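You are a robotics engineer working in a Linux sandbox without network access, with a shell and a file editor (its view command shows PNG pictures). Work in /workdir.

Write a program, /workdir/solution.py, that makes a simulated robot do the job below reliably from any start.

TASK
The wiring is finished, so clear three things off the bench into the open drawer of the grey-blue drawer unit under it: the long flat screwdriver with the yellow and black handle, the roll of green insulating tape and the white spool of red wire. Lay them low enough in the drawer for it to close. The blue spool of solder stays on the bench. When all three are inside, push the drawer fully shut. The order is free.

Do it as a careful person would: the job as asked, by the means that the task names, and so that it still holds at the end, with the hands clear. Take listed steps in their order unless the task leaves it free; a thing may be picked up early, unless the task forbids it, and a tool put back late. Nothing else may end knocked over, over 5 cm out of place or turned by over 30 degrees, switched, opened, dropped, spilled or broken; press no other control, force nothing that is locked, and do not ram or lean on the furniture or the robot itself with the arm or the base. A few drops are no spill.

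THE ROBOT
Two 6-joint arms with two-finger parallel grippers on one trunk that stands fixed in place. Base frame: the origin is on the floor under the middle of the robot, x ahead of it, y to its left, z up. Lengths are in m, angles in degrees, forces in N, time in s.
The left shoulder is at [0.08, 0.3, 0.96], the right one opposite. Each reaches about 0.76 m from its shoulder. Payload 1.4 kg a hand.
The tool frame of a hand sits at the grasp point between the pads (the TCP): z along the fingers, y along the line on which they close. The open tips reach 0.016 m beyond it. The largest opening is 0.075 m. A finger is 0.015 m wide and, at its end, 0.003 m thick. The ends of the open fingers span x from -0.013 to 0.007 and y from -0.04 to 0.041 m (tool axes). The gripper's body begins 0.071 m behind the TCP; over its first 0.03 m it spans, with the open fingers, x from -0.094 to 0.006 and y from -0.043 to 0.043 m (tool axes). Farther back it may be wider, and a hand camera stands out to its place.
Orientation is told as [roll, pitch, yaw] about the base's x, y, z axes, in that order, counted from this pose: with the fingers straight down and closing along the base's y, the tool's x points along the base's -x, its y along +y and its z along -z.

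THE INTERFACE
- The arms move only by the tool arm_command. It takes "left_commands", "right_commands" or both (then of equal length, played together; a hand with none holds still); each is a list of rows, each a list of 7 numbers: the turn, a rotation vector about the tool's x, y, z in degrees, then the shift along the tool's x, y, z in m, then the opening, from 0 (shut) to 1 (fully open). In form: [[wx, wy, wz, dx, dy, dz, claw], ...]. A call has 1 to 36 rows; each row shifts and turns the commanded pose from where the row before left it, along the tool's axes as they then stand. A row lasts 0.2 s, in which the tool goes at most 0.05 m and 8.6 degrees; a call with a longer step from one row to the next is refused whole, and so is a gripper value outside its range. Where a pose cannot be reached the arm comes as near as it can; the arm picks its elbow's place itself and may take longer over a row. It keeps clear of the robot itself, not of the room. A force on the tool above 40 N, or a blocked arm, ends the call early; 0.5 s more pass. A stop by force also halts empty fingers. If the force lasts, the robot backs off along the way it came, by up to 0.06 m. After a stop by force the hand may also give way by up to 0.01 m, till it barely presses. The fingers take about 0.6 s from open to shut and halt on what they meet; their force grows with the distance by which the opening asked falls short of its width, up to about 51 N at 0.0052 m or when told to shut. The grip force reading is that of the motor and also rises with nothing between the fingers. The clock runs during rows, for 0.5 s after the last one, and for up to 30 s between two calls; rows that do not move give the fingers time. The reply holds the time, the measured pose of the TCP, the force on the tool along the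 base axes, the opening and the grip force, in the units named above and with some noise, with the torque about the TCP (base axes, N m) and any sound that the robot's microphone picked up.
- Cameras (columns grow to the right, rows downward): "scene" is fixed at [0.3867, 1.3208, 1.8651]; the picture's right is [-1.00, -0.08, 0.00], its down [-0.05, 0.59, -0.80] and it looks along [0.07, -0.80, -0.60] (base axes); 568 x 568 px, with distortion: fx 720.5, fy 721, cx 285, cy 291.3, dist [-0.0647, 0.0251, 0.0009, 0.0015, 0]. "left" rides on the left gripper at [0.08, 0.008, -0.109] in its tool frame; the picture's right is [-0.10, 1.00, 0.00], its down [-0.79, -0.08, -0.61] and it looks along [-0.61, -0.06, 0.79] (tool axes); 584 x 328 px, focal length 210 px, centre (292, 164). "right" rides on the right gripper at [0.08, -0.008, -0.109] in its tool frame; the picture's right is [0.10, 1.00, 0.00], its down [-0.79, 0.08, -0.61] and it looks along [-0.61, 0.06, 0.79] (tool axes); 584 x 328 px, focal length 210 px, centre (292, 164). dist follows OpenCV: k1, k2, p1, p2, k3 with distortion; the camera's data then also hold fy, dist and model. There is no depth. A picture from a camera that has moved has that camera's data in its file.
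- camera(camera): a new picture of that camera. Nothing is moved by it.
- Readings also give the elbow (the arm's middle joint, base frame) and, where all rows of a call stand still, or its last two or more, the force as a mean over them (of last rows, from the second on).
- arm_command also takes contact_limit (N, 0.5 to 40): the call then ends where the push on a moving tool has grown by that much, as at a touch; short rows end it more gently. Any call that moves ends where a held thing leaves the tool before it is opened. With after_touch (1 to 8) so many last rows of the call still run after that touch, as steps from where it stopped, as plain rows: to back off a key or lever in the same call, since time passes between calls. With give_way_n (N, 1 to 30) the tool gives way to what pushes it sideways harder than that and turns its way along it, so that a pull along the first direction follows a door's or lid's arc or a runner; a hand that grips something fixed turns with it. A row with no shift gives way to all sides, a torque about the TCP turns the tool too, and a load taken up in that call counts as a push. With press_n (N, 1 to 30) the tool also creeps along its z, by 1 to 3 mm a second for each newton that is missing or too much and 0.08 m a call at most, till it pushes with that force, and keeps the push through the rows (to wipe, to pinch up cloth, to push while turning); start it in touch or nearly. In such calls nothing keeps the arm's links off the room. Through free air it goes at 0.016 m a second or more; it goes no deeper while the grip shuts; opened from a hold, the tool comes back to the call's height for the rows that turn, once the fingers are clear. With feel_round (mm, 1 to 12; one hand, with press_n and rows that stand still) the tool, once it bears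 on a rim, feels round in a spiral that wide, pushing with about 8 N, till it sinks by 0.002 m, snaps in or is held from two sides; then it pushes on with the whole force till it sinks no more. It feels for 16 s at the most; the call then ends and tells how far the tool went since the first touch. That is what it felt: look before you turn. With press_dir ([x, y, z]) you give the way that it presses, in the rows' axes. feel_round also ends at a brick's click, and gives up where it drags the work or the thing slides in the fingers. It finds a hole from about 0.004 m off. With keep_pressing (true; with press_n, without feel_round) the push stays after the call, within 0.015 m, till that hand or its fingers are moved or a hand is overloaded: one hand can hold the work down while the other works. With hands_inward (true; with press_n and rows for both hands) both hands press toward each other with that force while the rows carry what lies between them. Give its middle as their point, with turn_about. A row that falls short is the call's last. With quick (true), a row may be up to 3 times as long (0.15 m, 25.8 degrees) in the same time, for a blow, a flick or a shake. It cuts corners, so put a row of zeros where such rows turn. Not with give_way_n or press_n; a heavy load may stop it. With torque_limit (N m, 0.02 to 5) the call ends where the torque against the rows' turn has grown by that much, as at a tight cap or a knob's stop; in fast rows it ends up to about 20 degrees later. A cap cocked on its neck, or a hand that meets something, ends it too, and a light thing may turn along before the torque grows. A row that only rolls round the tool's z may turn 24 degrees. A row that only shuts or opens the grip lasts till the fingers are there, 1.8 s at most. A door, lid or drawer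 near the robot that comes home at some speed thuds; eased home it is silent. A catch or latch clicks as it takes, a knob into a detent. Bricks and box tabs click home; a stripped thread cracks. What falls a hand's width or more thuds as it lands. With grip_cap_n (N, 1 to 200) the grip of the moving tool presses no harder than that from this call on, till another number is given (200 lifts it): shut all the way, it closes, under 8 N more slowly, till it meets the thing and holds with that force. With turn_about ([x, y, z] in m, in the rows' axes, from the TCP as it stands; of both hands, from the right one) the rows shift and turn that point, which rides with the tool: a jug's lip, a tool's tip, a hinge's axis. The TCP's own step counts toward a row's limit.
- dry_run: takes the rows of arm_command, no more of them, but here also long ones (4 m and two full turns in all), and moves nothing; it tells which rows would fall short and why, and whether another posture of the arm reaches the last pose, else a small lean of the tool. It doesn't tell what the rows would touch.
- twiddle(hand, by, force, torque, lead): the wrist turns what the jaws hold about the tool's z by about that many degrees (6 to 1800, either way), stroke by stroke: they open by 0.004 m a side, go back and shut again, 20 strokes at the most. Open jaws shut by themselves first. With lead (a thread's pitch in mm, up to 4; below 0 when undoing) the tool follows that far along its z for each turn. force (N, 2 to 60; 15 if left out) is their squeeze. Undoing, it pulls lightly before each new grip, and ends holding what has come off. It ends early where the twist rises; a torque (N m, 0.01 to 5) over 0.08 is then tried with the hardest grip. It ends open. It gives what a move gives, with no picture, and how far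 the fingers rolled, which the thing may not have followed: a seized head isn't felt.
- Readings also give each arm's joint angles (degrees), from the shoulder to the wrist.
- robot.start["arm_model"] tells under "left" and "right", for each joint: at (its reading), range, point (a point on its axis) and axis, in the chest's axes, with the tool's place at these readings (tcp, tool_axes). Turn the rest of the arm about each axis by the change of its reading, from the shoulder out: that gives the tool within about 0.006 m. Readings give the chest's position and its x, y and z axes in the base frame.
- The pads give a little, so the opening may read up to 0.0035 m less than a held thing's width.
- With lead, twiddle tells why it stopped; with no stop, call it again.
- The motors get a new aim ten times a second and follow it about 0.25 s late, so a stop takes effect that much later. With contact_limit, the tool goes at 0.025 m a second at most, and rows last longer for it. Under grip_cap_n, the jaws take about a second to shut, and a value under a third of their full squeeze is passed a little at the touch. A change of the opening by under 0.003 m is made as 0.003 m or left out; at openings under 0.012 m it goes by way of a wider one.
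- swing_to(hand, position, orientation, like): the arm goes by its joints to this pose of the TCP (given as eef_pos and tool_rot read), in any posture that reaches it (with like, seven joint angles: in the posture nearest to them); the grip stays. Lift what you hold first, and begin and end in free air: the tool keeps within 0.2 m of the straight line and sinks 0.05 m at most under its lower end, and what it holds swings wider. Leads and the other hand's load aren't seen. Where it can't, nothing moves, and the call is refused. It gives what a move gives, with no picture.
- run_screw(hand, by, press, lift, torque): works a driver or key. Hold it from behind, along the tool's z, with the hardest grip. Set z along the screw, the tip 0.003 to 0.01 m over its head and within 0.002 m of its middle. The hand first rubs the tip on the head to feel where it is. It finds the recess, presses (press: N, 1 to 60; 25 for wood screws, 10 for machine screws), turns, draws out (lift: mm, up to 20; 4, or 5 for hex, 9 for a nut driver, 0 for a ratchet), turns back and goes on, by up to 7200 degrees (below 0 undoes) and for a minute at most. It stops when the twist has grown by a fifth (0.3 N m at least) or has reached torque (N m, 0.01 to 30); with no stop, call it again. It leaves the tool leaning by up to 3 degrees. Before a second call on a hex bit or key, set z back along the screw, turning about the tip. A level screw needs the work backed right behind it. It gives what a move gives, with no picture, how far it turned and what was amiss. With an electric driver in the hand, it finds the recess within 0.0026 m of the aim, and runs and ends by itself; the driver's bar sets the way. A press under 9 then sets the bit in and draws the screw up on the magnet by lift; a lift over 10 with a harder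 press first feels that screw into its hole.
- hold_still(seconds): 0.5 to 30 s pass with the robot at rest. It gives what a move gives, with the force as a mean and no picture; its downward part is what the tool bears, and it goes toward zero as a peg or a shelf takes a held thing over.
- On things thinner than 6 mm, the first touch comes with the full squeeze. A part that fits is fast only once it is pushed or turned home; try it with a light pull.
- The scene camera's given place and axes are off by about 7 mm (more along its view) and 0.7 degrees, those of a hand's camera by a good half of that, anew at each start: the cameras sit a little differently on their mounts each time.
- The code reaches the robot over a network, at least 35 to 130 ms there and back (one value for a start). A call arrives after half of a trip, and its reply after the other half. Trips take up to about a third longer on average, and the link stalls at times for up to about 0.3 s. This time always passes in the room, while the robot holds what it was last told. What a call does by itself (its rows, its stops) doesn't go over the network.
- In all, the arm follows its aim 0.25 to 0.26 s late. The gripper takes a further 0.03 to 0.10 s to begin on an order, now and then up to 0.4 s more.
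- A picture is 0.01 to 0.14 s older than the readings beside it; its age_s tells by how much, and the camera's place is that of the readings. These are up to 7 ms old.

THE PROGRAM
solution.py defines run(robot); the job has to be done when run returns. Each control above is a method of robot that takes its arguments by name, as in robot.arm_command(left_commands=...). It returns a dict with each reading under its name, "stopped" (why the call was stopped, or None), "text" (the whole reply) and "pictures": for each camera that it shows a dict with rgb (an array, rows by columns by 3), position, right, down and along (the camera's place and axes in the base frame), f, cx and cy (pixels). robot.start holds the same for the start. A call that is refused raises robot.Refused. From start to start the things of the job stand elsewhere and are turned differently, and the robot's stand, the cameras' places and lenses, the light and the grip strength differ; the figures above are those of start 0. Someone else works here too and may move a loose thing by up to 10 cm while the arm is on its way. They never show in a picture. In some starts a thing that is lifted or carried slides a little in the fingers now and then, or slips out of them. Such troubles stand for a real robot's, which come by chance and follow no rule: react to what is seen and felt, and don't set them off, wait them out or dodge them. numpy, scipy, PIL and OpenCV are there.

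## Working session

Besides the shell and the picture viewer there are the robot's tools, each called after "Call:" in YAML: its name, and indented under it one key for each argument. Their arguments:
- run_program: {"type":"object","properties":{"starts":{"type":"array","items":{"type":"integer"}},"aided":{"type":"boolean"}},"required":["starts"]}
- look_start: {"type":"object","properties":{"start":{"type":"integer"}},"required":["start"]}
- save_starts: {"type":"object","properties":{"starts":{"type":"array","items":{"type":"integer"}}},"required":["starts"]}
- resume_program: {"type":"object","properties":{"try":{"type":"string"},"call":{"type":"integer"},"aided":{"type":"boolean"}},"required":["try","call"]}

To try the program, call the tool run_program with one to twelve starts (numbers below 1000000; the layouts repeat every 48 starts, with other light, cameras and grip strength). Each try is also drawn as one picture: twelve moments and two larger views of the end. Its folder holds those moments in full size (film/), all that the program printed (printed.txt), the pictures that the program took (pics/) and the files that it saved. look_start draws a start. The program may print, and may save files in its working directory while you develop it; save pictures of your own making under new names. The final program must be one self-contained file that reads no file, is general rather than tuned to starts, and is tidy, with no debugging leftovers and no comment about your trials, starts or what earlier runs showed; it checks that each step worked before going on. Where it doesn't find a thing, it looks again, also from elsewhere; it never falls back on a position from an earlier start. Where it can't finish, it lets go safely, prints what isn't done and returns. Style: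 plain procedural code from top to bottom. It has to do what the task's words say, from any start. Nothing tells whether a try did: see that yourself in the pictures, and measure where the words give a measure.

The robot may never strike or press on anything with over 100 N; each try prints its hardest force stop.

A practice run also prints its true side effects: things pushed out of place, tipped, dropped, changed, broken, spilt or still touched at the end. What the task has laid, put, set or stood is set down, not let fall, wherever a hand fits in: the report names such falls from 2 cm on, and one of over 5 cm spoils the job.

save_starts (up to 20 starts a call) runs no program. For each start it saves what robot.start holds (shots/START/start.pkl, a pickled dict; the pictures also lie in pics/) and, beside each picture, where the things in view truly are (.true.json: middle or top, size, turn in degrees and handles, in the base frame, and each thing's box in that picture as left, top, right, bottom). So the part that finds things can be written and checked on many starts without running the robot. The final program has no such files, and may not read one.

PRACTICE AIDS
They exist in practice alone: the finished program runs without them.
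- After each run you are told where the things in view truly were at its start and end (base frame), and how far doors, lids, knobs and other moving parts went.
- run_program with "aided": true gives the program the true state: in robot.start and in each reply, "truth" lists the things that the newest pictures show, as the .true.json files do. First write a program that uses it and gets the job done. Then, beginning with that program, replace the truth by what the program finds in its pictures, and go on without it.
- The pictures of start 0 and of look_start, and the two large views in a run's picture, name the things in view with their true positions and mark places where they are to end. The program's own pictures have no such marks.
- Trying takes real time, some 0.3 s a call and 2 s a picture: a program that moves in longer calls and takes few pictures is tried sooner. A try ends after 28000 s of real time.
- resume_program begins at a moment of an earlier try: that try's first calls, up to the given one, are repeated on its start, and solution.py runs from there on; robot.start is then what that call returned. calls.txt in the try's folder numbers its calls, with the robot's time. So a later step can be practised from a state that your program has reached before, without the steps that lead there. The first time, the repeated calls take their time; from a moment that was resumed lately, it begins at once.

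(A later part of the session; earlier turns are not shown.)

Call:
run_program:
  starts: [1,3,4,10,11,15,18,20,25,29]
  aided: true

```text
start 1: the program ran to its end; ended at 56 s after 31 calls; force stops 0; side effects: none; picture: runs/009_start1/film.png
truly, at the start (base frame, m): flat screwdriver middle [0.566, 0.452, 0.865], turned 137.0 degrees; second drawer inside top [0.508, 0.338, 0.503], turned -45.0 degrees; insulating tape middle [0.419, 0.578, 0.859], turned 174.0 degrees; spool of red wire middle [0.78, 0.383, 0.864], turned -32.0 degrees; second drawer middle [0.468, 0.298, 0.511], slid to 0.25 (shut 0.0, open 0.395); new brass piezo disc middle [0.52, 0.689, 0.85], turned -45.0 degrees; small jack plug middle [0.383, 0.972, 0.855], turned -52.0 degrees; mini usb plug middle [0.331, 1.02, 0.854], turned 29.0 degrees; usb plug middle [0.253, 1.06, 0.854], turned 97.0 degrees; brass tip cleaner middle [0.626, 0.612, 0.859], turned -45.0 degrees; tip cleaner tray middle [0.626, 0.612, 0.854], turned -45.0 degrees
truly, at the end (base frame, m): flat screwdriver middle [0.566, 0.452, 0.865], turned 137.0 degrees; second drawer inside top [0.508, 0.338, 0.503], turned -45.0 degrees; insulating tape middle [0.419, 0.578, 0.859], turned 174.0 degrees; spool of red wire middle [0.78, 0.383, 0.864], turned -32.0 degrees; second drawer middle [0.468, 0.298, 0.511], slid to 0.25 (shut 0.0, open 0.395); new brass piezo disc middle [0.52, 0.689, 0.85], turned -45.0 degrees
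truly, parts that move: second drawer slides from 0 (shut) to 395 (open) mm: 250 at the start, 250 to 250 on the way, 250 at the end; glue gun trigger turns from 0 (shut) to 24 (open) degrees: -0 at the start, -0 to -0 on the way, -0 at the end; amplifier power key slides from 0 (shut) to 1 (open) mm: -0 at the start, -0 to -0 on the way, -0 at the end; top drawer slides from 0 (shut) to 395 (open) mm: 0 at the start, 0 to 0 on the way, 0 at the end; amplifier gain knob turns from 0 (shut) to 270 (open) degrees: 0 at the start, 0 to 0 on the way, 0 at the end
3.5 p [0.18   0.557  0.9896] err [ 0.  -3.  -0.4] rot [ 0.3 -0.1  0.2] F [-0.7, -3.7, -1.4] w 0.0 40.3 [-65.0, 11.9, 0.0, 89.3, 78.6, 90.0, 0.2]
swing t 15.6 p [ 0.4196 -0.2208  1.0953] err [-0.4 -0.8 -4.7] rot [-0.3  1.6 -0.2] F [-0.4, -0.4, -1.3] w 0.0 40.4 [12.6, 9.7, 0.0, 68.9, 73.0, 90.4, 0.7]
swing t 17.8 p [ 0.3009 -0.1698  0.9721] err [0.9 0.2 2.1] rot [ 0.3 -0.4  0. ] F [1.2, 0.4, 1.3] w 0.0 40.2 [27.9, 9.5, 0.0, 96.0, 74.0, 89.9, 2.9]
swing t 21.8 p [ 0.1806 -0.5596  0.9896] err [ 0.6  0.4 -0.4] rot [-0.3  0.1  0.1] F [-0.8, 1.1, 0.0] w 0.0 39.8 [-65.0, 12.5, 0.0, 88.4, 78.8, 90.2, 0.0]
spool of red wire left False
swing t 27.0 p [0.6945 0.3756 0.9537] err [-1.9  2.2 -1.8] rot [0.1 0.6 0.2] F [-6.0, -0.4, 0.1] w 0.0 40.4 [-11.9, 41.3, 0.0, 83.3, -5.8, 85.7, 87.4]
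 t 29.6 p [0.7547 0.3825 0.9302] err [-1.3  2.3  4.7] rot [ 0.3 -0.5 -0.1] F [-7.5, -1.6, 0.8] w 0.0 39.8 [-11.3, 57.8, 0.0, 59.6, 0.1, 85.8, 87.6]
 t 30.8 p [0.698  0.374  0.9487] err [ 1.6  0.6 -6.8] rot [0.  0.5 0.1] F [7.2, 0.7, -0.3] w 0.0 40.3 [-11.6, 42.3, 0.0, 82.8, -6.6, 85.7, 87.6]
swing t 36.0 p [0.1833 0.561  0.987 ] err [ 3.3  1.  -3. ] rot [-0.3 -0.1  0. ] F [0.8, 1.5, 0.3] w 0.0 40.3 [-64.9, 13.5, 0.0, 87.9, 78.8, 89.8, 0.2]
insulating tape left True
swing t 38.6 p [0.4032 0.5684 0.9602] err [-3.4 -0.   2.6] rot [-0.  -0.  -0.1] F [2.2, 2.9, 3.0] w 0.0749 0.0 [-38.0, 39.7, 0.0, 54.6, 75.7, 89.9, -0.3]
 t 40.2 p [0.4124 0.5733 0.9239] err [0.3 0.6 5.7] rot [ 0.2 -0.5 -0.2] F [-0.8, -0.4, 0.6] w 0.0749 0.1 [-37.8, 41.0, 0.0, 60.7, 67.8, 89.9, -0.2]
 t 41.2 p [0.4055 0.5674 0.9492] err [-1.1 -1.  -8.4] rot [-0.8  0.8 -0.2] F [0.8, 0.1, -1.5] w 0.0749 0.0 [-37.8, 41.0, 0.0, 54.9, 75.2, 89.9, -0.1]
swing t 43.7 p [0.1832 0.5613 0.9879] err [ 3.2  1.3 -2.1] rot [ 0.   0.  -0.2] F [2.9, 2.8, 2.2] w 0.0749 0.0 [-64.7, 13.3, 0.0, 87.9, 78.8, 90.0, 0.0]
flat screwdriver left True
swing t 48.3 p [0.5716 0.4026 0.9535] err [-2.4 -0.8  2.8] rot [-0.4  0.1  0.4] F [-5.5, -0.2, -0.8] w 0.0749 0.0 [-7.3, 42.2, 0.0, 55.3, 58.0, 91.6, -47.5]
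 t 49.9 p [0.5902 0.4062 0.9218] err [-0.2 -0.6  7.4] rot [-0.3 -0.7  0.3] F [0.7, -0.4, 1.7] w 0.0749 0.1 [-7.4, 46.4, 0.0, 55.5, 52.7, 91.6, -47.7]
 t 50.9 p [0.5742 0.403  0.9405] err [  0.2  -0.4 -10.2] rot [-0.5  0.9  0.2] F [4.9, 1.7, -0.9] w 0.0749 0.1 [-7.3, 43.6, 0.0, 55.6, 57.0, 91.6, -47.7]
swing t 55.5 p [0.1807 0.5605 0.9884] err [ 0.7  0.5 -1.6] rot [-0.2  0.3 -0.3] F [1.9, 2.5, 1.6] w 0.0749 0.0 [-65.0, 13.3, 0.0, 87.9, 79.2, 90.2, -0.3]

start 3: the program ran to its end; ended at 69 s after 31 calls; force stops 0; side effects: none; picture: runs/009_start3/film.png
truly, at the start (base frame, m): flat screwdriver middle [0.579, -0.125, 0.865], turned -60.0 degrees; second drawer inside top [0.498, -0.07, 0.503], turned -90.0 degrees; insulating tape middle [0.522, 0.096, 0.859], turned 44.0 degrees; spool of red wire middle [0.739, -0.168, 0.864], turned -13.0 degrees; second drawer middle [0.441, -0.07, 0.511], slid to 0.25 (shut 0.0, open 0.395); new brass piezo disc middle [0.755, 0.17, 0.85], turned -90.0 degrees; glue stick in the gun middle [0.842, -0.275, 0.865], turned -170.0 degrees
truly, at the end (base frame, m): flat screwdriver middle [0.579, -0.125, 0.865], turned -60.0 degrees; insulating tape middle [0.522, 0.096, 0.859], turned 44.0 degrees; spool of red wire middle [0.739, -0.168, 0.864], turned -13.0 degrees; second drawer middle [0.441, -0.07, 0.511], slid to 0.25 (shut 0.0, open 0.395)
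truly, parts that move: second drawer slides from 0 (shut) to 395 (open) mm: 250 at the start, 250 to 250 on the way, 250 at the end; glue gun trigger turns from 0 (shut) to 24 (open) degrees: -0 at the start, -0 to -0 on the way, -0 at the end; top drawer slides from 0 (shut) to 395 (open) mm: 0 at the start, 0 to 0 on the way, 0 at the end; amplifier gain knob turns from 0 (shut) to 270 (open) degrees: 0 at the start, 0 to 0 on the way, 0 at the end
0.9886] err [ 0.5 -2.6 -1.4] rot [0.3 0.1 0. ] F [-3.6, -6.2, -3.3] w 0.0 41.2 [-64.8, 12.1, 0.0, 89.2, 78.6, 90.2, 0.2]
swing t 13.8 p [ 0.4199 -0.2223  1.0947] err [-0.1 -2.3 -5.3] rot [-0.5  1.2 -0. ] F [-0.5, -0.7, -0.3] w 0.0 39.7 [12.4, 9.3, 0.0, 69.5, 72.5, 90.4, 0.2]
swing t 16.2 p [ 0.3024 -0.1703  0.9738] err [ 2.4 -0.3  3.8] rot [ 0.4 -0.6  0. ] F [3.4, 1.5, 2.2] w 0.0 39.6 [27.7, 9.5, 0.0, 95.6, 74.2, 89.9, 2.7]
swing t 20.5 p [ 0.1797 -0.5614  0.9889] err [-0.3 -1.4 -1.1] rot [-0.2  0.  -0.1] F [0.9, 0.6, -0.3] w 0.0 39.9 [-65.3, 12.9, 0.0, 88.2, 78.8, 90.1, -0.1]
spool of red wire right False
swing t 26.9 p [ 0.6551 -0.1865  0.9577] err [-2.8 -2.7 -0.2] rot [-0.4  0.6 -0. ] F [-5.0, -1.0, -0.4] w 0.0 40.0 [5.6, 36.4, 0.0, 82.1, 10.2, 86.0, 86.4]
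 t 29.8 p [ 0.7162 -0.1755  0.9338] err [-0.6 -3.2  5.9] rot [-0.1 -0.7  0.1] F [-7.4, -0.6, 0.1] w 0.0 39.5 [6.0, 52.7, 0.0, 60.3, 14.4, 86.0, 86.8]
 t 31.2 p [ 0.6569 -0.1838  0.9534] err [-1.  -0.  -4.5] rot [-0.1  0.6 -0.1] F [9.6, 1.3, 0.8] w 0.0 39.7 [5.8, 37.1, 0.0, 82.2, 9.4, 86.0, 86.7]
swing t 37.4 p [ 0.1838 -0.5606  0.9877] err [ 3.8 -0.6 -2.3] rot [ 0.2 -0.1 -0.3] F [1.6, -3.8, 1.4] w 0.0 39.2 [-64.8, 13.3, 0.0, 87.9, 78.8, 89.8, 0.5]
insulating tape left True
swing t 43.7 p [0.4998 0.1043 0.9597] err [-0.9 -1.1  3.8] rot [-0.1 -0.2 -0.2] F [2.4, 0.4, 0.8] w 0.075 0.0 [24.0, 48.5, 0.0, 39.7, 76.6, 90.0, 0.0]
 t 45.7 p [0.5099 0.1004 0.9245] err [-0.3 -0.8  7.2] rot [-0.3 -0.5 -0.1] F [-2.7, 1.3, 0.7] w 0.075 0.0 [23.9, 49.3, 0.0, 46.3, 68.8, 90.0, 0.0]
 t 47.0 p [0.4996 0.1055 0.9454] err [ -1.1   0.1 -10.5] rot [ 0.4  1.1 -0. ] F [0.9, -0.2, -2.7] w 0.075 0.0 [23.8, 49.4, 0.0, 41.2, 75.6, 89.9, 0.0]
swing t 53.0 p [0.1808 0.5612 0.9886] err [ 0.8  1.2 -1.4] rot [-0.   0.1 -0. ] F [2.3, 1.8, 0.9] w 0.075 0.0 [-65.1, 13.2, 0.0, 87.9, 79.0, 90.1, -0.1]
flat screwdriver right True
swing t 59.2 p [ 0.5123 -0.0753  0.9557] err [-2.7  0.4  3.4] rot [0.2 0.4 0.2] F [-3.9, -2.6, -0.4] w 0.0747 0.0 [23.7, 35.1, 0.0, 66.2, 57.7, 96.8, 80.6]
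 t 61.0 p [ 0.5285 -0.0716  0.9226] err [-1.6  2.9  7.3] rot [ 0.5 -0.3 -0.1] F [-2.5, -0.9, 0.9] w 0.0747 0.0 [23.4, 38.8, 0.0, 68.0, 51.6, 96.8, 80.5]
 t 62.2 p [ 0.5134 -0.0764  0.9414] err [ -1.6  -0.7 -10.9] rot [-0.2  1.3  0.1] F [-0.2, 0.1, -2.3] w 0.0747 0.0 [23.6, 36.4, 0.0, 67.1, 56.6, 96.8, 80.6]
swing t 68.5 p [ 0.1804 -0.5623  0.9883] err [ 0.4 -2.3 -1.7] rot [-0.2  0.4 -0.2] F [0.9, -2.7, 0.7] w 0.0747 0.1 [-65.2, 13.3, 0.0, 87.8, 78.9, 90.4, 0.1]

start 4: the program ran to its end; ended at 65 s after 31 calls; force stops 0; side effects: none; picture: runs/009_start4/film.png
truly, at the start (base frame, m): flat screwdriver middle [0.713, -0.076, 0.865], turned 5.0 degrees; second drawer inside top [0.598, -0.02, 0.503], turned -90.0 degrees; insulating tape middle [0.734, 0.237, 0.859], turned 52.0 degrees; spool of red wire middle [0.64, -0.263, 0.864], turned 147.0 degrees; second drawer middle [0.541, -0.02, 0.511], slid to 0.25 (shut 0.0, open 0.395)
truly, at the end (base frame, m): flat screwdriver middle [0.713, -0.076, 0.865], turned 5.0 degrees; second drawer inside top [0.598, -0.02, 0.503], turned -90.0 degrees; insulating tape middle [0.734, 0.237, 0.859], turned 52.0 degrees; spool of red wire middle [0.64, -0.263, 0.864], turned 147.0 degrees; second drawer middle [0.541, -0.02, 0.511], slid to 0.25 (shut 0.0, open 0.395)
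truly, parts that move: second drawer slides from 0 (shut) to 395 (open) mm: 250 at the start, 250 to 250 on the way, 250 at the end; glue gun trigger turns from 0 (shut) to 24 (open) degrees: -0 at the start, -0 to -0 on the way, -0 at the end; top drawer slides from 0 (shut) to 395 (open) mm: 0 at the start, 0 to 0 on the way, 0 at the end; amplifier gain knob turns from 0 (shut) to 270 (open) degrees: 0 at the start, 0 to 0 on the way, 0 at the end
[0.1787 0.5582 0.99  ] err [-1.3 -1.8  0. ] rot [0.1 0.  0. ] F [-1.4, -3.1, -2.0] w 0.0 43.0 [-65.2, 12.1, 0.0, 88.8, 78.9, 90.1, -0.2]
swing t 13.1 p [ 0.4168 -0.2183  1.0927] err [-3.2  1.7 -7.3] rot [-0.3  1.3  0.1] F [-1.7, -1.3, -3.6] w 0.0 44.9 [13.0, 8.5, 0.0, 71.0, 71.7, 90.4, 0.7]
swing t 15.3 p [ 0.302  -0.1693  0.9714] err [2.  0.7 1.4] rot [ 0.3 -0.6  0.2] F [0.9, -1.7, 0.3] w 0.0 44.6 [28.0, 9.5, 0.0, 96.1, 73.7, 90.1, 2.8]
swing t 19.4 p [ 0.1818 -0.5574  0.9894] err [ 1.8  2.6 -0.6] rot [-0.1  0.2  0.1] F [-0.1, 1.3, -1.8] w 0.0 44.9 [-64.6, 12.4, 0.0, 88.6, 78.9, 90.2, 0.3]
spool of red wire right True
swing t 24.9 p [ 0.5846 -0.2618  0.9422] err [-3.9  4.5 -0.5] rot [0.1 0.3 0.2] F [-6.0, -0.4, -1.6] w 0.0749 0.0 [4.2, 35.5, 0.0, 70.7, 39.1, 90.0, 0.3]
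 t 26.8 p [ 0.6077 -0.2625  0.9127] err [-3.7  2.3  2.7] rot [0.1 0.3 0.1] F [-5.9, 0.1, -0.4] w 0.0749 0.1 [3.9, 42.2, 0.0, 66.3, 36.9, 90.0, 0.1]
 t 27.9 p [ 0.5912 -0.2641  0.9398] err [ 2.7  2.2 -2.9] rot [0.1 0.  0.1] F [8.0, 0.5, 0.3] w 0.0749 0.1 [3.8, 36.9, 0.0, 68.9, 39.2, 90.0, 0.1]
swing t 33.3 p [ 0.181  -0.5622  0.9878] err [ 1.  -2.2 -2.2] rot [0.2 0.1 0.2] F [-0.1, -0.5, 0.3] w 0.0749 0.1 [-65.2, 13.5, 0.0, 87.8, 79.0, 90.0, -0.3]
insulating tape left False
swing t 38.9 p [0.6503 0.248  0.9543] err [-2.2  3.4  4.6] rot [0.2 0.4 0.1] F [-4.9, -0.1, -0.1] w 0.0 43.8 [-0.4, 35.2, 0.0, 82.2, 15.1, 86.0, 86.1]
 t 41.5 p [0.711  0.2419 0.9266] err [-1.2  2.9  6.9] rot [-0.1 -0.6 -0.2] F [-8.1, 0.6, -0.6] w 0.0 43.5 [0.2, 51.5, 0.0, 61.0, 19.0, 86.1, 86.5]
 t 42.8 p [0.6526 0.2448 0.9452] err [ 0.1  0.2 -4.5] rot [-0.   0.7  0. ] F [8.6, -0.3, 1.4] w 0.0 43.3 [0.0, 36.4, 0.0, 82.1, 14.3, 86.0, 86.5]
swing t 48.4 p [0.1805 0.5582 0.9895] err [ 0.5 -1.8 -0.5] rot [-0.3 -0.1  0.1] F [2.2, 1.2, -0.4] w 0.0 43.2 [-65.1, 12.7, 0.0, 88.4, 79.2, 89.8, 0.0]
flat screwdriver right True
swing t 55.4 p [ 0.5837 -0.0906  0.9371] err [-5.9 -3.1  4.5] rot [0.2 0.1 0.4] F [-2.8, -1.4, 0.6] w 0.0749 0.1 [24.6, 37.4, 0.0, 73.1, 26.2, 103.2, 14.0]
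 t 57.2 p [ 0.6133 -0.0856  0.9049] err [-4.5 -0.5  0.5] rot [ 0.1  0.2 -0. ] F [-5.6, -2.7, -0.5] w 0.0749 0.0 [23.8, 46.3, 0.0, 65.3, 25.1, 103.1, 13.7]
 t 58.3 p [ 0.5925 -0.0876  0.9267] err [ 2.9 -0.1 -5.9] rot [0.1 0.3 0.4] F [5.7, 2.3, -0.1] w 0.0749 0.1 [24.5, 40.2, 0.0, 70.8, 25.9, 103.2, 13.9]
swing t 65.3 p [ 0.1821 -0.5622  0.9901] err [ 2.1 -2.2  0.1] rot [-0.2  0.5 -0. ] F [0.9, -1.0, 0.1] w 0.0749 0.0 [-64.8, 13.4, 0.0, 87.3, 79.3, 90.5, 0.2]

start 10: the program ran to its end; ended at 67 s after 31 calls; force stops 0; side effects: none; picture: runs/009_start10/film.png
truly, at the start (base frame, m): flat screwdriver middle [0.729, -0.006, 0.865], turned 93.0 degrees; second drawer inside top [0.548, -0.07, 0.503], turned -90.0 degrees; insulating tape middle [0.689, 0.332, 0.859], turned 8.0 degrees; spool of red wire middle [0.619, -0.213, 0.864], turned 93.0 degrees; second drawer middle [0.491, -0.07, 0.511], slid to 0.25 (shut 0.0, open 0.395); new brass piezo disc middle [0.805, 0.17, 0.85], turned -90.0 degrees
truly, at the end (base frame, m): flat screwdriver middle [0.729, -0.006, 0.865], turned 93.0 degrees; second drawer inside top [0.548, -0.07, 0.503], turned -90.0 degrees; insulating tape middle [0.689, 0.332, 0.859], turned 8.0 degrees; spool of red wire middle [0.619, -0.213, 0.864], turned 93.0 degrees; second drawer middle [0.491, -0.07, 0.511], slid to 0.25 (shut 0.0, open 0.395)
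truly, parts that move: second drawer slides from 0 (shut) to 395 (open) mm: 250 at the start, 250 to 250 on the way, 250 at the end; glue gun trigger turns from 0 (shut) to 24 (open) degrees: -0 at the start, -0 to -0 on the way, -0 at the end; top drawer slides from 0 (shut) to 395 (open) mm: 0 at the start, 0 to 0 on the way, 0 at the end; amplifier gain knob turns from 0 (shut) to 270 (open) degrees: 0 at the start, 0 to 0 on the way, 0 at the end
3 0.56   0.9907] err [0.3 0.  0.7] rot [ 0.4  0.  -0.1] F [0.5, -0.8, -0.8] w 0.0 40.5 [-65.0, 12.5, 0.0, 88.3, 78.9, 90.2, -0.2]
swing t 13.5 p [ 0.4199 -0.2209  1.0956] err [-0.1 -0.9 -4.4] rot [-0.2  1.1 -0. ] F [8.0, -0.5, 6.7] w 0.0 37.8 [12.5, 9.2, 0.0, 69.5, 72.4, 90.2, 0.4]
swing t 15.9 p [ 0.3029 -0.1701  0.9733] err [ 2.9 -0.1  3.3] rot [ 0.3 -0.5  0. ] F [0.8, -0.8, 2.7] w 0.0 37.1 [27.7, 9.7, 0.0, 95.4, 74.2, 90.0, 2.7]
swing t 20.2 p [ 0.1786 -0.5585  0.9908] err [-1.4  1.5  0.8] rot [-0.3  0.1 -0.1] F [0.6, -1.2, 0.5] w 0.0 36.8 [-65.2, 12.2, 0.0, 88.5, 79.0, 90.2, -0.1]
spool of red wire right True
swing t 26.1 p [ 0.5705 -0.2202  0.9497] err [-4.  -0.3  2.8] rot [ 0.1  0.5 -0.2] F [-1.5, 0.0, -0.2] w 0.0748 0.0 [8.8, 38.6, 0.0, 61.9, 49.9, 89.9, 0.3]
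 t 28.1 p [ 0.5896 -0.2173  0.915 ] err [-4.7 -0.5  2.7] rot [ 0.1  0.5 -0.2] F [-6.1, -1.7, -1.5] w 0.0748 0.0 [8.8, 44.2, 0.0, 60.4, 45.9, 89.9, 0.3]
 t 29.3 p [ 0.5767 -0.2189  0.943 ] err [ 2.2  1.  -3.9] rot [ 0.1  0.2 -0.1] F [6.8, -0.4, 1.6] w 0.0748 0.1 [8.9, 40.0, 0.0, 61.2, 49.0, 89.9, 0.3]
swing t 34.9 p [ 0.1802 -0.5617  0.9881] err [ 0.2 -1.7 -1.9] rot [0.1 0.3 0.1] F [1.5, -2.8, 0.4] w 0.0748 0.1 [-65.1, 13.4, 0.0, 87.8, 79.0, 90.2, -0.3]
insulating tape left True
swing t 40.2 p [0.6231 0.3289 0.9354] err [-2.3  0.1  2.8] rot [-0.1 -0.  -0.1] F [-2.3, -0.4, -0.2] w 0.0745 0.0 [-3.0, 36.1, 0.0, 76.1, 22.8, 89.9, 0.0]
 t 42.2 p [0.6494 0.3304 0.9073] err [-4.3  0.2  2.9] rot [-0.2  0.3  0. ] F [-5.0, 0.7, -0.5] w 0.0745 0.1 [-3.0, 44.0, 0.0, 69.0, 22.2, 89.9, 0.0]
 t 43.4 p [0.628 0.329 0.93 ] err [ 2.6  0.2 -2.6] rot [-0.1 -0.   0. ] F [9.9, 0.5, -0.1] w 0.0745 0.0 [-3.0, 37.5, 0.0, 75.0, 22.5, 89.9, 0.0]
swing t 48.6 p [0.1823 0.5621 0.9884] err [ 2.3  2.1 -1.6] rot [-0.   0.2 -0.1] F [1.6, 3.0, 0.1] w 0.0745 0.0 [-64.9, 13.5, 0.0, 87.6, 79.0, 90.2, 0.0]
flat screwdriver right False
swing t 55.5 p [ 0.6527 -0.0943  0.9616] err [-1.4 -0.9  2.1] rot [-0.2 -0.1  0. ] F [-1.7, -0.9, 0.4] w 0.0 41.8 [14.0, 38.8, 0.0, 82.7, 0.7, 85.7, 87.1]
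 t 58.3 p [ 0.7096 -0.0758  0.9355] err [-1.1 -2.1  6. ] rot [ 0.1 -0.8  0.2] F [-7.6, -1.7, -0.5] w 0.0 41.8 [14.4, 55.2, 0.0, 60.1, 6.0, 85.8, 87.2]
 t 59.7 p [ 0.6542 -0.0928  0.9544] err [ 0.1  0.6 -5.1] rot [-0.3  0.5  0. ] F [7.7, 2.4, 0.2] w 0.0 41.9 [14.1, 39.8, 0.0, 82.1, 0.7, 85.7, 87.2]
swing t 66.6 p [ 0.1815 -0.5614  0.988 ] err [ 1.5 -1.4 -2. ] rot [ 0.1  0.  -0.2] F [2.2, -3.1, 1.2] w 0.0 42.0 [-65.1, 13.3, 0.0, 87.8, 78.9, 90.0, 0.2]

start 11: the program ran to its end; ended at 61 s after 31 calls; force stops 0; side effects: none; picture: runs/009_start11/film.png
truly, at the start (base frame, m): flat screwdriver middle [0.618, 0.048, 0.865], turned -19.0 degrees; second drawer inside top [0.548, -0.02, 0.503], turned -90.0 degrees; insulating tape middle [0.616, 0.366, 0.859], turned -98.0 degrees; spool of red wire middle [0.633, -0.262, 0.864], turned -57.0 degrees; second drawer middle [0.491, -0.02, 0.511], slid to 0.25 (shut 0.0, open 0.395); new brass piezo disc middle [0.805, 0.22, 0.85], turned -90.0 degrees
truly, at the end (base frame, m): flat screwdriver middle [0.618, 0.048, 0.865], turned -19.0 degrees; insulating tape middle [0.616, 0.366, 0.859], turned -98.0 degrees; spool of red wire middle [0.633, -0.262, 0.864], turned -57.0 degrees; second drawer middle [0.491, -0.02, 0.511], slid to 0.25 (shut 0.0, open 0.395)
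truly, parts that move: second drawer slides from 0 (shut) to 395 (open) mm: 250 at the start, 250 to 250 on the way, 250 at the end; glue gun trigger turns from 0 (shut) to 24 (open) degrees: -0 at the start, -0 to -0 on the way, -0 at the end; top drawer slides from 0 (shut) to 395 (open) mm: 0 at the start, 0 to 0 on the way, 0 at the end
 [0.1796 0.5589 0.9901] err [-0.4 -1.1  0.1] rot [0.2 0.2 0.2] F [-1.9, -4.3, -2.1] w 0.0 41.5 [-65.0, 12.5, 0.0, 88.5, 79.0, 90.3, 0.1]
swing t 13.1 p [ 0.4198 -0.2223  1.0947] err [-0.2 -2.3 -5.3] rot [-0.2  0.9 -0.1] F [0.5, -1.2, -0.8] w 0.0 36.8 [12.2, 8.8, 0.0, 70.3, 71.8, 90.2, 0.3]
swing t 15.4 p [ 0.3005 -0.1722  0.9715] err [ 0.5 -2.2  1.5] rot [ 0.3 -0.4 -0.1] F [1.3, -0.1, 1.8] w 0.0 36.2 [27.5, 9.1, 0.0, 96.6, 73.8, 89.9, 2.6]
swing t 19.5 p [ 0.1798 -0.5605  0.9908] err [-0.2 -0.5  0.8] rot [-0.3 -0.  -0.1] F [-1.2, 2.8, -1.6] w 0.0 36.4 [-65.2, 12.6, 0.0, 88.0, 79.0, 90.1, -0.1]
spool of red wire right True
swing t 25.1 p [ 0.5812 -0.2644  0.9462] err [-0.3  1.   3.5] rot [ 0.2 -0.1  0. ] F [4.1, 0.2, 1.6] w 0.0748 0.0 [3.9, 34.1, 0.0, 72.1, 38.7, 89.9, 0.1]
 t 27.0 p [ 0.6007 -0.2647  0.9119] err [-3.7 -0.8  1.9] rot [ 0.1  0.4 -0.1] F [-6.9, -0.4, -0.5] w 0.0748 0.0 [3.7, 40.3, 0.0, 69.5, 35.5, 89.9, 0.1]
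 t 28.1 p [ 0.5847 -0.2661  0.9385] err [ 3.2 -0.7 -4.2] rot [ 0.2  0.1 -0.2] F [5.0, 0.9, -0.1] w 0.0748 0.1 [3.7, 35.3, 0.0, 71.8, 38.1, 89.9, 0.1]
swing t 33.5 p [ 0.1808 -0.563   0.9882] err [ 0.8 -3.  -1.8] rot [0.1 0.2 0. ] F [1.6, -2.7, 1.0] w 0.0748 0.1 [-65.2, 13.7, 0.0, 87.4, 79.1, 90.1, -0.2]
insulating tape left True
swing t 38.3 p [0.5701 0.3622 0.9531] err [-1.2  1.5  6.2] rot [-0.1 -0.2 -0.1] F [-1.7, 0.9, -0.1] w 0.0752 0.1 [-7.0, 37.1, 0.0, 63.9, 48.8, 89.7, -0.2]
 t 40.0 p [0.5879 0.3651 0.9163] err [-3.3  2.   4. ] rot [-0.1  0.1 -0. ] F [-3.1, 0.2, -0.2] w 0.0752 0.0 [-7.1, 42.5, 0.0, 63.1, 44.5, 89.7, -0.3]
 t 41.0 p [0.5742 0.3622 0.9435] err [ 2.9  1.5 -3.4] rot [-0.1 -0.1 -0.1] F [9.7, 1.3, 2.1] w 0.0752 0.1 [-7.0, 38.2, 0.0, 64.3, 47.4, 89.8, -0.2]
swing t 45.6 p [0.1822 0.5609 0.9878] err [ 2.2  0.9 -2.2] rot [-0.1  0.   0. ] F [2.1, 2.3, 1.1] w 0.0752 0.0 [-64.9, 13.2, 0.0, 88.1, 78.8, 90.0, 0.1]
flat screwdriver left True
swing t 51.8 p [0.5291 0.096  0.9532] err [-1.6  1.   3.9] rot [ 0.2 -0.4  0. ] F [-0.2, -0.2, 0.2] w 0.0752 0.0 [20.4, 42.3, 0.0, 54.2, 58.0, 80.9, 1.2]
 t 53.5 p [0.544  0.0851 0.9211] err [-0.2  2.1  7.5] rot [-0.2 -0.8 -0.1] F [-1.4, 0.5, 0.9] w 0.0752 0.0 [21.0, 46.6, 0.0, 54.3, 53.1, 80.9, 1.7]
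 t 54.6 p [0.5316 0.0937 0.9412] err [ 0.9 -1.3 -8.1] rot [0.3 0.2 0.2] F [3.9, -1.4, 0.1] w 0.0752 0.1 [20.6, 43.7, 0.0, 54.4, 57.0, 80.9, 1.5]
swing t 60.8 p [0.1833 0.5609 0.9869] err [ 3.3  0.9 -3.1] rot [-0.2 -0.2 -0.2] F [2.5, 3.8, 2.2] w 0.0752 0.0 [-64.8, 13.3, 0.0, 88.1, 78.6, 89.7, 0.0]

start 15: the program ran to its end; ended at 64 s after 31 calls; force stops 0; side effects: none; picture: runs/009_start15/film.png
truly, at the start (base frame, m): flat screwdriver middle [0.521, -0.118, 0.865], turned -92.0 degrees; second drawer inside top [0.479, -0.013, 0.503], turned -135.0 degrees; insulating tape middle [0.717, 0.055, 0.859], turned -25.0 degrees; spool of red wire middle [0.502, -0.317, 0.864], turned 106.0 degrees; second drawer middle [0.439, 0.027, 0.511], slid to 0.25 (shut 0.0, open 0.395); hot glue gun middle [0.661, -0.397, 0.865], turned 126.0 degrees; glue gun trigger middle [0.653, -0.394, 0.865], turned to -0.0 degrees (shut 0.0, open 24.0); spool of solder middle [0.721, -0.24, 0.864], turned -135.0 degrees; glue gun cord middle [0.7, -0.509, 0.857]; top drawer middle [0.616, -0.149, 0.616], slid to 0.0 (shut 0.0, open 0.395); brass tip cleaner middle [0.753, -0.131, 0.859], turned -135.0 degrees; tip cleaner tray middle [0.753, -0.131, 0.854], turned -135.0 degrees; fume fan switch middle [0.685, -0.593, 0.864], turned to -12.0 degrees (shut -12.0, open 12.0); used carbon filter middle [0.733, -0.578, 0.954]; test amplifier middle [0.838, -0.343, 0.873], turned -135.0 degrees
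truly, at the end (base frame, m): flat screwdriver middle [0.521, -0.118, 0.865], turned -92.0 degrees; second drawer inside top [0.479, -0.013, 0.503], turned -135.0 degrees; insulating tape middle [0.717, 0.055, 0.859], turned -25.0 degrees; spool of red wire middle [0.502, -0.317, 0.864], turned 106.0 degrees; second drawer middle [0.439, 0.027, 0.511], slid to 0.25 (shut 0.0, open 0.395)
truly, parts that move: second drawer slides from 0 (shut) to 395 (open) mm: 250 at the start, 250 to 250 on the way, 250 at the end; glue gun trigger turns from 0 (shut) to 24 (open) degrees: -0 at the start, -0 to -0 on the way, -0 at the end; top drawer slides from 0 (shut) to 395 (open) mm: 0 at the start, 0 to 0 on the way, 0 at the end; fume fan switch turns from -12 (shut) to 12 (open) degrees: -12 at the start, -12 to -12 on the way, -12 at the end; amplifier gain knob turns from 0 (shut) to 270 (open) degrees: 0 at the start, 0 to 0 on the way, 0 at the end
1796 0.5595 0.9899] err [-0.4 -0.5 -0.1] rot [0.3 0.1 0.2] F [-0.5, -3.3, -2.5] w 0.0 43.0 [-65.2, 12.5, 0.0, 88.4, 78.9, 90.2, 0.1]
swing t 12.9 p [ 0.4202 -0.2214  1.0948] err [ 0.2 -1.4 -5.2] rot [-0.3  1.3  0.3] F [-0.5, -0.8, -2.2] w 0.0 43.8 [12.3, 9.4, 0.0, 69.5, 72.4, 90.0, 0.0]
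swing t 15.1 p [ 0.3018 -0.1712  0.9729] err [ 1.8 -1.2  2.9] rot [ 0.2 -0.7  0.1] F [0.4, -0.6, 1.6] w 0.0 42.7 [27.7, 9.3, 0.0, 96.0, 74.0, 90.1, 2.6]
swing t 19.1 p [ 0.1787 -0.5593  0.9891] err [-1.3  0.7 -0.9] rot [-0.2  0.2  0.1] F [-0.7, 2.6, -2.2] w 0.0 43.0 [-65.2, 12.4, 0.0, 88.7, 78.8, 90.3, -0.2]
spool of red wire right True
swing t 23.4 p [ 0.4857 -0.3162  0.9601] err [-0.7  0.2  2.5] rot [ 0.1 -0.1  0.2] F [-10.9, 1.1, -4.1] w 0.075 0.1 [-2.2, 36.5, 0.0, 59.9, 73.5, 89.9, -0.2]
 t 25.0 p [ 0.4938 -0.3159  0.9244] err [0.5 0.8 6.2] rot [-0.  -0.6  0.2] F [-0.1, -0.2, 1.0] w 0.075 0.1 [-2.1, 37.6, 0.0, 66.3, 65.5, 89.9, -0.1]
 t 26.0 p [ 0.484  -0.3158  0.9485] err [-2.4  0.6 -9.1] rot [0.  1.2 0.2] F [1.0, -0.9, -1.8] w 0.075 0.1 [-2.1, 37.3, 0.0, 61.3, 72.6, 89.9, -0.1]
swing t 30.2 p [ 0.1825 -0.5629  0.9895] err [ 2.5 -2.9 -0.5] rot [-0.2  0.2 -0. ] F [1.5, -1.8, 1.1] w 0.075 0.0 [-64.9, 13.5, 0.0, 87.3, 79.1, 90.3, 0.2]
insulating tape left False
swing t 37.0 p [0.6369 0.0855 0.9524] err [-2.4  1.5  4. ] rot [ 0.5 -0.2  0.1] F [-4.5, 1.5, 0.6] w 0.0 42.6 [15.2, 37.9, 0.0, 83.0, 5.2, 86.1, 86.6]
 t 39.6 p [0.6961 0.0659 0.924 ] err [0.6 2.9 5.6] rot [ 0.1 -0.8 -0.1] F [-7.8, 2.9, -0.5] w 0.0 42.5 [15.6, 55.0, 0.0, 59.7, 10.6, 86.2, 86.8]
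 t 40.8 p [0.6422 0.0841 0.9426] err [ 2.9  0.1 -5.8] rot [0.4 0.3 0.2] F [10.7, -3.0, -0.9] w 0.0 42.5 [15.3, 39.9, 0.0, 81.7, 4.9, 86.1, 86.7]
swing t 47.6 p [0.182  0.5616 0.9873] err [ 2.   1.6 -2.7] rot [-0.  -0.3  0.1] F [2.0, 2.7, 1.0] w 0.0 42.7 [-65.1, 13.2, 0.0, 88.2, 78.6, 89.7, 0.0]
flat screwdriver right True
swing t 54.2 p [ 0.4872 -0.0714  0.9544] err [-4.5  0.2  2.1] rot [0.3 0.3 0.1] F [0.3, -0.1, 0.4] w 0.075 0.2 [33.5, 33.5, 0.0, 69.1, 55.5, 93.4, -53.4]
 t 55.8 p [ 0.504  -0.0625  0.9224] err [-1.6  3.1  7.1] rot [ 0.6 -0.4  0.1] F [0.2, 0.3, 1.8] w 0.075 0.0 [33.3, 37.9, 0.0, 69.5, 49.9, 93.4, -53.7]
 t 56.9 p [ 0.4902 -0.07    0.9442] err [-1.5  1.6 -8.1] rot [-0.4  1.   0.3] F [4.1, 3.5, -0.6] w 0.075 0.0 [33.5, 35.3, 0.0, 68.5, 55.3, 93.4, -53.7]
swing t 63.5 p [ 0.1788 -0.5641  0.9889] err [-1.2 -4.1 -1.1] rot [-0.2  0.2  0.6] F [0.4, -1.6, 0.1] w 0.075 0.1 [-65.4, 13.4, 0.0, 87.5, 79.0, 90.3, -1.0]

start 18: the program ran to its end; ended at 65 s after 31 calls; force stops 0; side effects: none; picture: runs/009_start18/film.png
truly, at the start (base frame, m): flat screwdriver middle [0.704, 0.014, 0.865], turned 105.0 degrees; second drawer inside top [0.548, -0.07, 0.503], turned -90.0 degrees; insulating tape middle [0.63, 0.262, 0.859], turned 178.0 degrees; spool of red wire middle [0.626, -0.246, 0.864], turned -130.0 degrees; second drawer middle [0.491, -0.07, 0.511], slid to 0.25 (shut 0.0, open 0.395); new brass piezo disc middle [0.805, 0.17, 0.85], turned -90.0 degrees
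truly, at the end (base frame, m): flat screwdriver middle [0.704, 0.014, 0.865], turned 105.0 degrees; second drawer inside top [0.548, -0.07, 0.503], turned -90.0 degrees; insulating tape middle [0.63, 0.262, 0.859], turned 178.0 degrees; spool of red wire middle [0.626, -0.246, 0.864], turned -130.0 degrees; second drawer middle [0.491, -0.07, 0.511], slid to 0.25 (shut 0.0, open 0.395)
truly, parts that move: second drawer slides from 0 (shut) to 395 (open) mm: 250 at the start, 250 to 250 on the way, 250 at the end; glue gun trigger turns from 0 (shut) to 24 (open) degrees: -0 at the start, -0 to -0 on the way, -0 at the end; top drawer slides from 0 (shut) to 395 (open) mm: 0 at the start, 0 to 0 on the way, 0 at the end; amplifier gain knob turns from 0 (shut) to 270 (open) degrees: 0 at the start, 0 to 0 on the way, 0 at the end
87 0.5598 0.9915] err [-1.3 -0.2  1.5] rot [0.4 0.  0. ] F [-1.2, -3.2, -1.0] w 0.0 45.8 [-65.3, 12.3, 0.0, 88.2, 79.1, 90.2, -0.2]
swing t 12.9 p [ 0.4185 -0.22    1.0963] err [-1.5  0.  -3.7] rot [-0.3  1.1  0.3] F [-1.1, -1.4, -2.1] w 0.0 40.8 [12.6, 9.0, 0.0, 69.6, 72.5, 90.2, 0.3]
swing t 15.3 p [ 0.3016 -0.1729  0.9727] err [ 1.6 -2.9  2.7] rot [ 0.2 -0.6 -0. ] F [-2.6, -1.5, -0.1] w 0.0 40.8 [27.5, 9.2, 0.0, 96.2, 74.0, 90.1, 2.4]
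swing t 19.5 p [ 0.1777 -0.5597  0.9903] err [-2.3  0.3  0.3] rot [-0.2  0.  -0.2] F [-0.4, 0.5, 0.4] w 0.0 41.3 [-65.5, 12.3, 0.0, 88.5, 79.0, 90.1, -0.3]
spool of red wire right True
swing t 25.0 p [ 0.5775 -0.2489  0.9512] err [-3.7  1.4  4.3] rot [0.2 0.1 0. ] F [-6.1, -0.7, -1.7] w 0.0744 0.2 [5.6, 39.2, 0.0, 60.8, 50.2, 89.8, 0.1]
 t 26.8 p [ 0.5973 -0.2468  0.9158] err [-3.8  1.6  3.5] rot [0.1 0.3 0. ] F [-6.7, -0.3, -1.4] w 0.0744 0.1 [5.6, 45.1, 0.0, 58.7, 46.6, 89.8, 0.1]
 t 27.8 p [ 0.583  -0.2483  0.9462] err [ 1.8  2.  -0.7] rot [0.2 0.  0.1] F [10.1, 0.5, 3.0] w 0.0744 0.1 [5.6, 40.6, 0.0, 59.6, 49.8, 89.8, 0.1]
swing t 33.2 p [ 0.1796 -0.5618  0.9892] err [-0.4 -1.8 -0.8] rot [-0.1 -0.   0. ] F [1.5, -2.9, 0.0] w 0.0744 0.1 [-65.4, 13.0, 0.0, 87.9, 79.0, 90.0, -0.3]
insulating tape left True
swing t 38.6 p [0.5823 0.2653 0.9519] err [-2.8  0.3  5. ] rot [-0.2 -0.2  0.1] F [2.8, -0.9, 1.4] w 0.075 0.0 [3.8, 39.8, 0.0, 59.6, 50.4, 89.9, 0.1]
 t 40.3 p [0.6006 0.2633 0.9164] err [-4.5 -0.4  4.1] rot [-0.2  0.2  0. ] F [-5.3, -0.3, -1.0] w 0.075 0.0 [3.8, 45.4, 0.0, 58.0, 46.7, 89.9, 0.2]
 t 41.3 p [0.587  0.2634 0.9436] err [ 1.9 -1.6 -3.3] rot [-0.1  0.1  0.1] F [6.9, -0.1, 0.8] w 0.075 0.2 [3.9, 41.5, 0.0, 58.6, 49.9, 90.0, 0.2]
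swing t 46.7 p [0.1811 0.5625 0.9874] err [ 1.1  2.5 -2.6] rot [-0.   0.1 -0.1] F [0.2, 1.0, 0.0] w 0.075 0.0 [-65.1, 13.5, 0.0, 87.8, 78.8, 90.1, -0.2]
flat screwdriver right False
swing t 53.7 p [ 0.639  -0.0771  0.9608] err [-3.4 -3.   0.9] rot [-0.6  0.4 -0.1] F [-6.5, -1.7, -0.6] w 0.0 45.8 [15.9, 38.0, 0.0, 82.0, 4.7, 85.9, 86.7]
 t 56.3 p [ 0.6976 -0.0558  0.9362] err [-0.7 -3.4  6.3] rot [-0.2 -0.6  0.2] F [-7.6, -3.0, -0.1] w 0.0 46.0 [16.3, 54.8, 0.0, 58.7, 10.0, 86.0, 86.9]
 t 57.6 p [ 0.6422 -0.0744  0.9549] err [-0.2 -0.3 -5. ] rot [-0.5  0.5 -0. ] F [7.9, 2.8, 0.9] w 0.0 46.3 [16.1, 39.3, 0.0, 81.1, 4.4, 85.9, 86.8]
swing t 64.5 p [ 0.182  -0.5614  0.9873] err [ 2.  -1.4 -2.7] rot [ 0.6 -0.2 -0. ] F [1.5, -2.6, 0.6] w 0.0 46.1 [-65.2, 13.7, 0.0, 87.7, 79.2, 89.6, -0.2]

start 20: the program ran to its end; ended at 63 s after 31 calls; force stops 0; side effects: none; picture: runs/009_start20/film.png
truly, at the start (base frame, m): flat screwdriver middle [0.588, 0.002, 0.865], turned -77.0 degrees; second drawer inside top [0.548, -0.07, 0.503], turned -90.0 degrees; insulating tape middle [0.6, 0.279, 0.859], turned -137.0 degrees; spool of red wire middle [0.767, -0.298, 0.864], turned -110.0 degrees; second drawer middle [0.491, -0.07, 0.511], slid to 0.25 (shut 0.0, open 0.395); new brass piezo disc middle [0.805, 0.17, 0.85], turned -90.0 degrees
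truly, at the end (base frame, m): flat screwdriver middle [0.588, 0.002, 0.865], turned -77.0 degrees; second drawer inside top [0.548, -0.07, 0.503], turned -90.0 degrees; insulating tape middle [0.6, 0.279, 0.859], turned -137.0 degrees; spool of red wire middle [0.767, -0.298, 0.864], turned -110.0 degrees; second drawer middle [0.491, -0.07, 0.511], slid to 0.25 (shut 0.0, open 0.395)
truly, parts that move: second drawer slides from 0 (shut) to 395 (open) mm: 250 at the start, 250 to 250 on the way, 250 at the end; glue gun trigger turns from 0 (shut) to 24 (open) degrees: -0 at the start, -0 to -0 on the way, -0 at the end; top drawer slides from 0 (shut) to 395 (open) mm: 0 at the start, 0 to 0 on the way, 0 at the end; fume fan switch turns from -12 (shut) to 12 (open) degrees: -12 at the start, -12 to -12 on the way, -12 at the end
0.1808 0.5586 0.9893] err [ 0.8 -1.4 -0.7] rot [ 0.1  0.2 -0.1] F [-1.5, -5.1, -2.9] w 0.0 41.7 [-64.9, 12.6, 0.0, 88.5, 78.9, 90.2, 0.0]
swing t 13.0 p [ 0.4194 -0.2212  1.0954] err [-0.6 -1.2 -4.6] rot [-0.2  1.   0. ] F [4.3, 0.8, 2.1] w 0.0 38.0 [12.4, 9.0, 0.0, 69.9, 72.2, 90.2, 0.3]
swing t 15.2 p [ 0.3007 -0.1694  0.9723] err [0.7 0.6 2.3] rot [ 0.4 -0.8 -0.2] F [1.3, -0.6, 1.6] w 0.0 37.1 [28.0, 9.1, 0.0, 96.3, 73.7, 90.1, 3.2]
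swing t 19.2 p [ 0.1798 -0.5601  0.9915] err [-0.2 -0.1  1.5] rot [-0.4  0.1 -0.1] F [-0.9, 2.3, -1.1] w 0.0 37.0 [-65.1, 12.5, 0.0, 88.0, 79.2, 90.2, 0.0]
spool of red wire right False
swing t 25.0 p [ 0.6802 -0.3016  0.9578] err [-3.5 -3.4  0.9] rot [-0.2  0.3  0. ] F [-6.0, 0.3, -0.2] w 0.0 37.0 [-5.4, 38.1, 0.0, 82.7, 3.6, 85.5, 86.7]
 t 27.6 p [ 0.7425 -0.3012  0.9327] err [-1.2 -3.1  5.8] rot [-0.2 -0.6  0.1] F [-6.3, -0.1, -0.7] w 0.0 37.9 [-4.8, 55.0, 0.0, 59.3, 9.3, 85.9, 87.0]
 t 28.9 p [ 0.6835 -0.2976  0.9529] err [-0.2  0.6 -4. ] rot [-0.1  0.7  0. ] F [9.6, -1.7, -1.0] w 0.0 36.9 [-4.9, 39.3, 0.0, 81.7, 3.9, 85.9, 87.0]
swing t 34.5 p [ 0.1803 -0.5617  0.9874] err [ 0.3 -1.7 -2.6] rot [0.4 0.1 0.1] F [1.5, -2.3, 0.8] w 0.0 37.3 [-65.3, 13.5, 0.0, 87.7, 79.1, 89.9, -0.4]
insulating tape left True
swing t 39.5 p [0.5598 0.2801 0.9554] err [-2.2 -0.4  4.8] rot [-0.3 -0.1  0.1] F [-5.9, 0.9, -1.6] w 0.0748 0.1 [2.2, 39.4, 0.0, 58.1, 57.4, 89.7, 0.1]
 t 41.1 p [0.5777 0.28   0.9218] err [-1.2  0.2  7.5] rot [-0.3 -0.5  0.1] F [-2.3, -0.4, 0.5] w 0.0748 0.1 [2.1, 43.6, 0.0, 58.7, 52.2, 89.7, 0.1]
 t 42.1 p [0.5618 0.28   0.943 ] err [-0.2 -0.5 -7.6] rot [-0.2  0.8  0. ] F [7.8, 0.0, 0.0] w 0.0748 0.0 [2.2, 40.7, 0.0, 58.4, 56.6, 89.7, 0.1]
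swing t 47.1 p [0.1803 0.5628 0.987 ] err [ 0.3  2.8 -3. ] rot [-0.1  0.  -0.2] F [1.9, 4.5, 0.7] w 0.0748 0.2 [-65.3, 13.5, 0.0, 88.0, 78.6, 90.0, -0.5]
flat screwdriver left True
swing t 53.7 p [0.5353 0.0854 0.951 ] err [-2.2  3.1  2.5] rot [-0.1  0.2  0.4] F [0.6, -0.9, 1.3] w 0.0748 0.3 [27.3, 38.3, 0.0, 63.0, 50.9, 88.6, -45.3]
 t 55.5 p [0.5521 0.0758 0.9168] err [-1.6  3.   3.6] rot [-0.2  0.3  0.4] F [-5.1, 3.2, -1.0] w 0.0748 0.0 [27.4, 43.8, 0.0, 61.4, 47.0, 88.7, -45.3]
 t 56.5 p [0.5399 0.082  0.9438] err [ 2.4 -0.3 -4.7] rot [-0.1  0.2  0.3] F [6.8, -2.9, 0.7] w 0.0748 0.0 [27.4, 39.6, 0.0, 62.3, 50.1, 88.7, -45.3]
swing t 63.1 p [0.1812 0.5611 0.9881] err [ 1.2  1.1 -1.9] rot [-0.1  0.  -0.6] F [0.8, 0.7, -0.7] w 0.0748 0.0 [-65.0, 13.2, 0.0, 88.0, 78.9, 90.0, -0.6]

start 25: the program ran to its end; ended at 64 s after 31 calls; force stops 0; side effects: none; picture: runs/009_start25/film.png
truly, at the start (base frame, m): flat screwdriver middle [0.674, 0.048, 0.865], turned -103.0 degrees; second drawer inside top [0.548, -0.02, 0.503], turned -90.0 degrees; insulating tape middle [0.726, 0.343, 0.859], turned -43.0 degrees; spool of red wire middle [0.703, -0.217, 0.864], turned -153.0 degrees; second drawer middle [0.491, -0.02, 0.511], slid to 0.25 (shut 0.0, open 0.395); new brass piezo disc middle [0.805, 0.22, 0.85], turned -90.0 degrees
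truly, at the end (base frame, m): flat screwdriver middle [0.674, 0.048, 0.865], turned -103.0 degrees; second drawer inside top [0.548, -0.02, 0.503], turned -90.0 degrees; insulating tape middle [0.726, 0.343, 0.859], turned -43.0 degrees; spool of red wire middle [0.616, -0.191, 0.864], turned -152.0 degrees; second drawer middle [0.491, -0.02, 0.511], slid to 0.25 (shut 0.0, open 0.395)
truly, parts that move: second drawer slides from 0 (shut) to 395 (open) mm: 250 at the start, 250 to 250 on the way, 250 at the end; glue gun trigger turns from 0 (shut) to 24 (open) degrees: -0 at the start, -0 to -0 on the way, -0 at the end; top drawer slides from 0 (shut) to 395 (open) mm: 0 at the start, 0 to 0 on the way, 0 at the end; amplifier gain knob turns from 0 (shut) to 270 (open) degrees: 0 at the start, 0 to 0 on the way, 0 at the end; fume fan switch turns from -12 (shut) to 12 (open) degrees: -12 at the start, -12 to -12 on the way, -12 at the end
p [0.1804 0.5603 0.989 ] err [ 0.4  0.3 -1. ] rot [ 0.   0.3 -0.2] F [-0.9, -1.6, -1.5] w 0.0 45.9 [-65.0, 12.9, 0.0, 88.1, 79.0, 90.3, -0.1]
swing t 12.8 p [ 0.4187 -0.221   1.0945] err [-1.3 -1.  -5.5] rot [-0.3  0.9  0.2] F [-0.1, -0.7, -0.7] w 0.0 39.8 [12.5, 8.6, 0.0, 70.5, 71.8, 90.2, 0.3]
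swing t 15.0 p [ 0.3029 -0.1708  0.9747] err [ 2.9 -0.8  4.7] rot [ 0.3 -1.1  0.1] F [0.6, -0.4, 2.0] w 0.0 40.5 [27.8, 9.2, 0.0, 95.6, 74.1, 90.3, 2.7]
swing t 18.9 p [ 0.1808 -0.559   0.9898] err [ 0.8  1.  -0.2] rot [0.  0.1 0. ] F [-0.8, 3.9, -2.1] w 0.0 40.5 [-64.9, 12.8, 0.0, 88.2, 79.1, 90.1, 0.1]
spool of red wire right False
swing t 24.6 p [ 0.6203 -0.2296  0.9611] err [-3.1 -2.3  0.8] rot [-0.4  0.1  0. ] F [-1.7, 0.1, 1.0] w 0.0 40.3 [1.7, 32.9, 0.0, 79.0, 28.5, 86.7, 85.4]
 t 27.2 p [ 0.6824 -0.2214  0.9353] err [-0.5 -1.8  5. ] rot [-0.1 -0.8  0. ] F [-7.5, -0.3, -0.6] w 0.0 40.2 [2.3, 49.5, 0.0, 57.5, 32.4, 86.8, 86.0]
 t 28.4 p [ 0.6235 -0.226   0.9555] err [ 0.1  1.3 -4.8] rot [-0.1  0.5 -0.1] F [10.9, -0.1, 1.0] w 0.0 39.9 [2.1, 34.1, 0.0, 78.3, 28.2, 86.7, 86.0]
swing t 33.9 p [ 0.1825 -0.5622  0.9864] err [ 2.5 -2.2 -3.6] rot [ 0.  -0.3  0. ] F [2.4, -3.6, 0.0] w 0.0 39.9 [-65.1, 13.3, 0.0, 88.2, 78.4, 89.7, -0.1]
insulating tape left False
swing t 38.9 p [0.6414 0.3379 0.9532] err [-3.7  0.1  2.7] rot [ 0.3  0.3 -0.1] F [-1.0, -0.5, -0.6] w 0.0 45.1 [-9.1, 35.0, 0.0, 79.9, 21.5, 86.5, 85.8]
 t 41.4 p [0.7041 0.3434 0.9274] err [-0.8  1.8  6.9] rot [ 0.2 -0.7 -0.2] F [-6.7, 0.4, -1.6] w 0.0 45.3 [-8.6, 51.9, 0.0, 57.4, 26.1, 86.6, 86.2]
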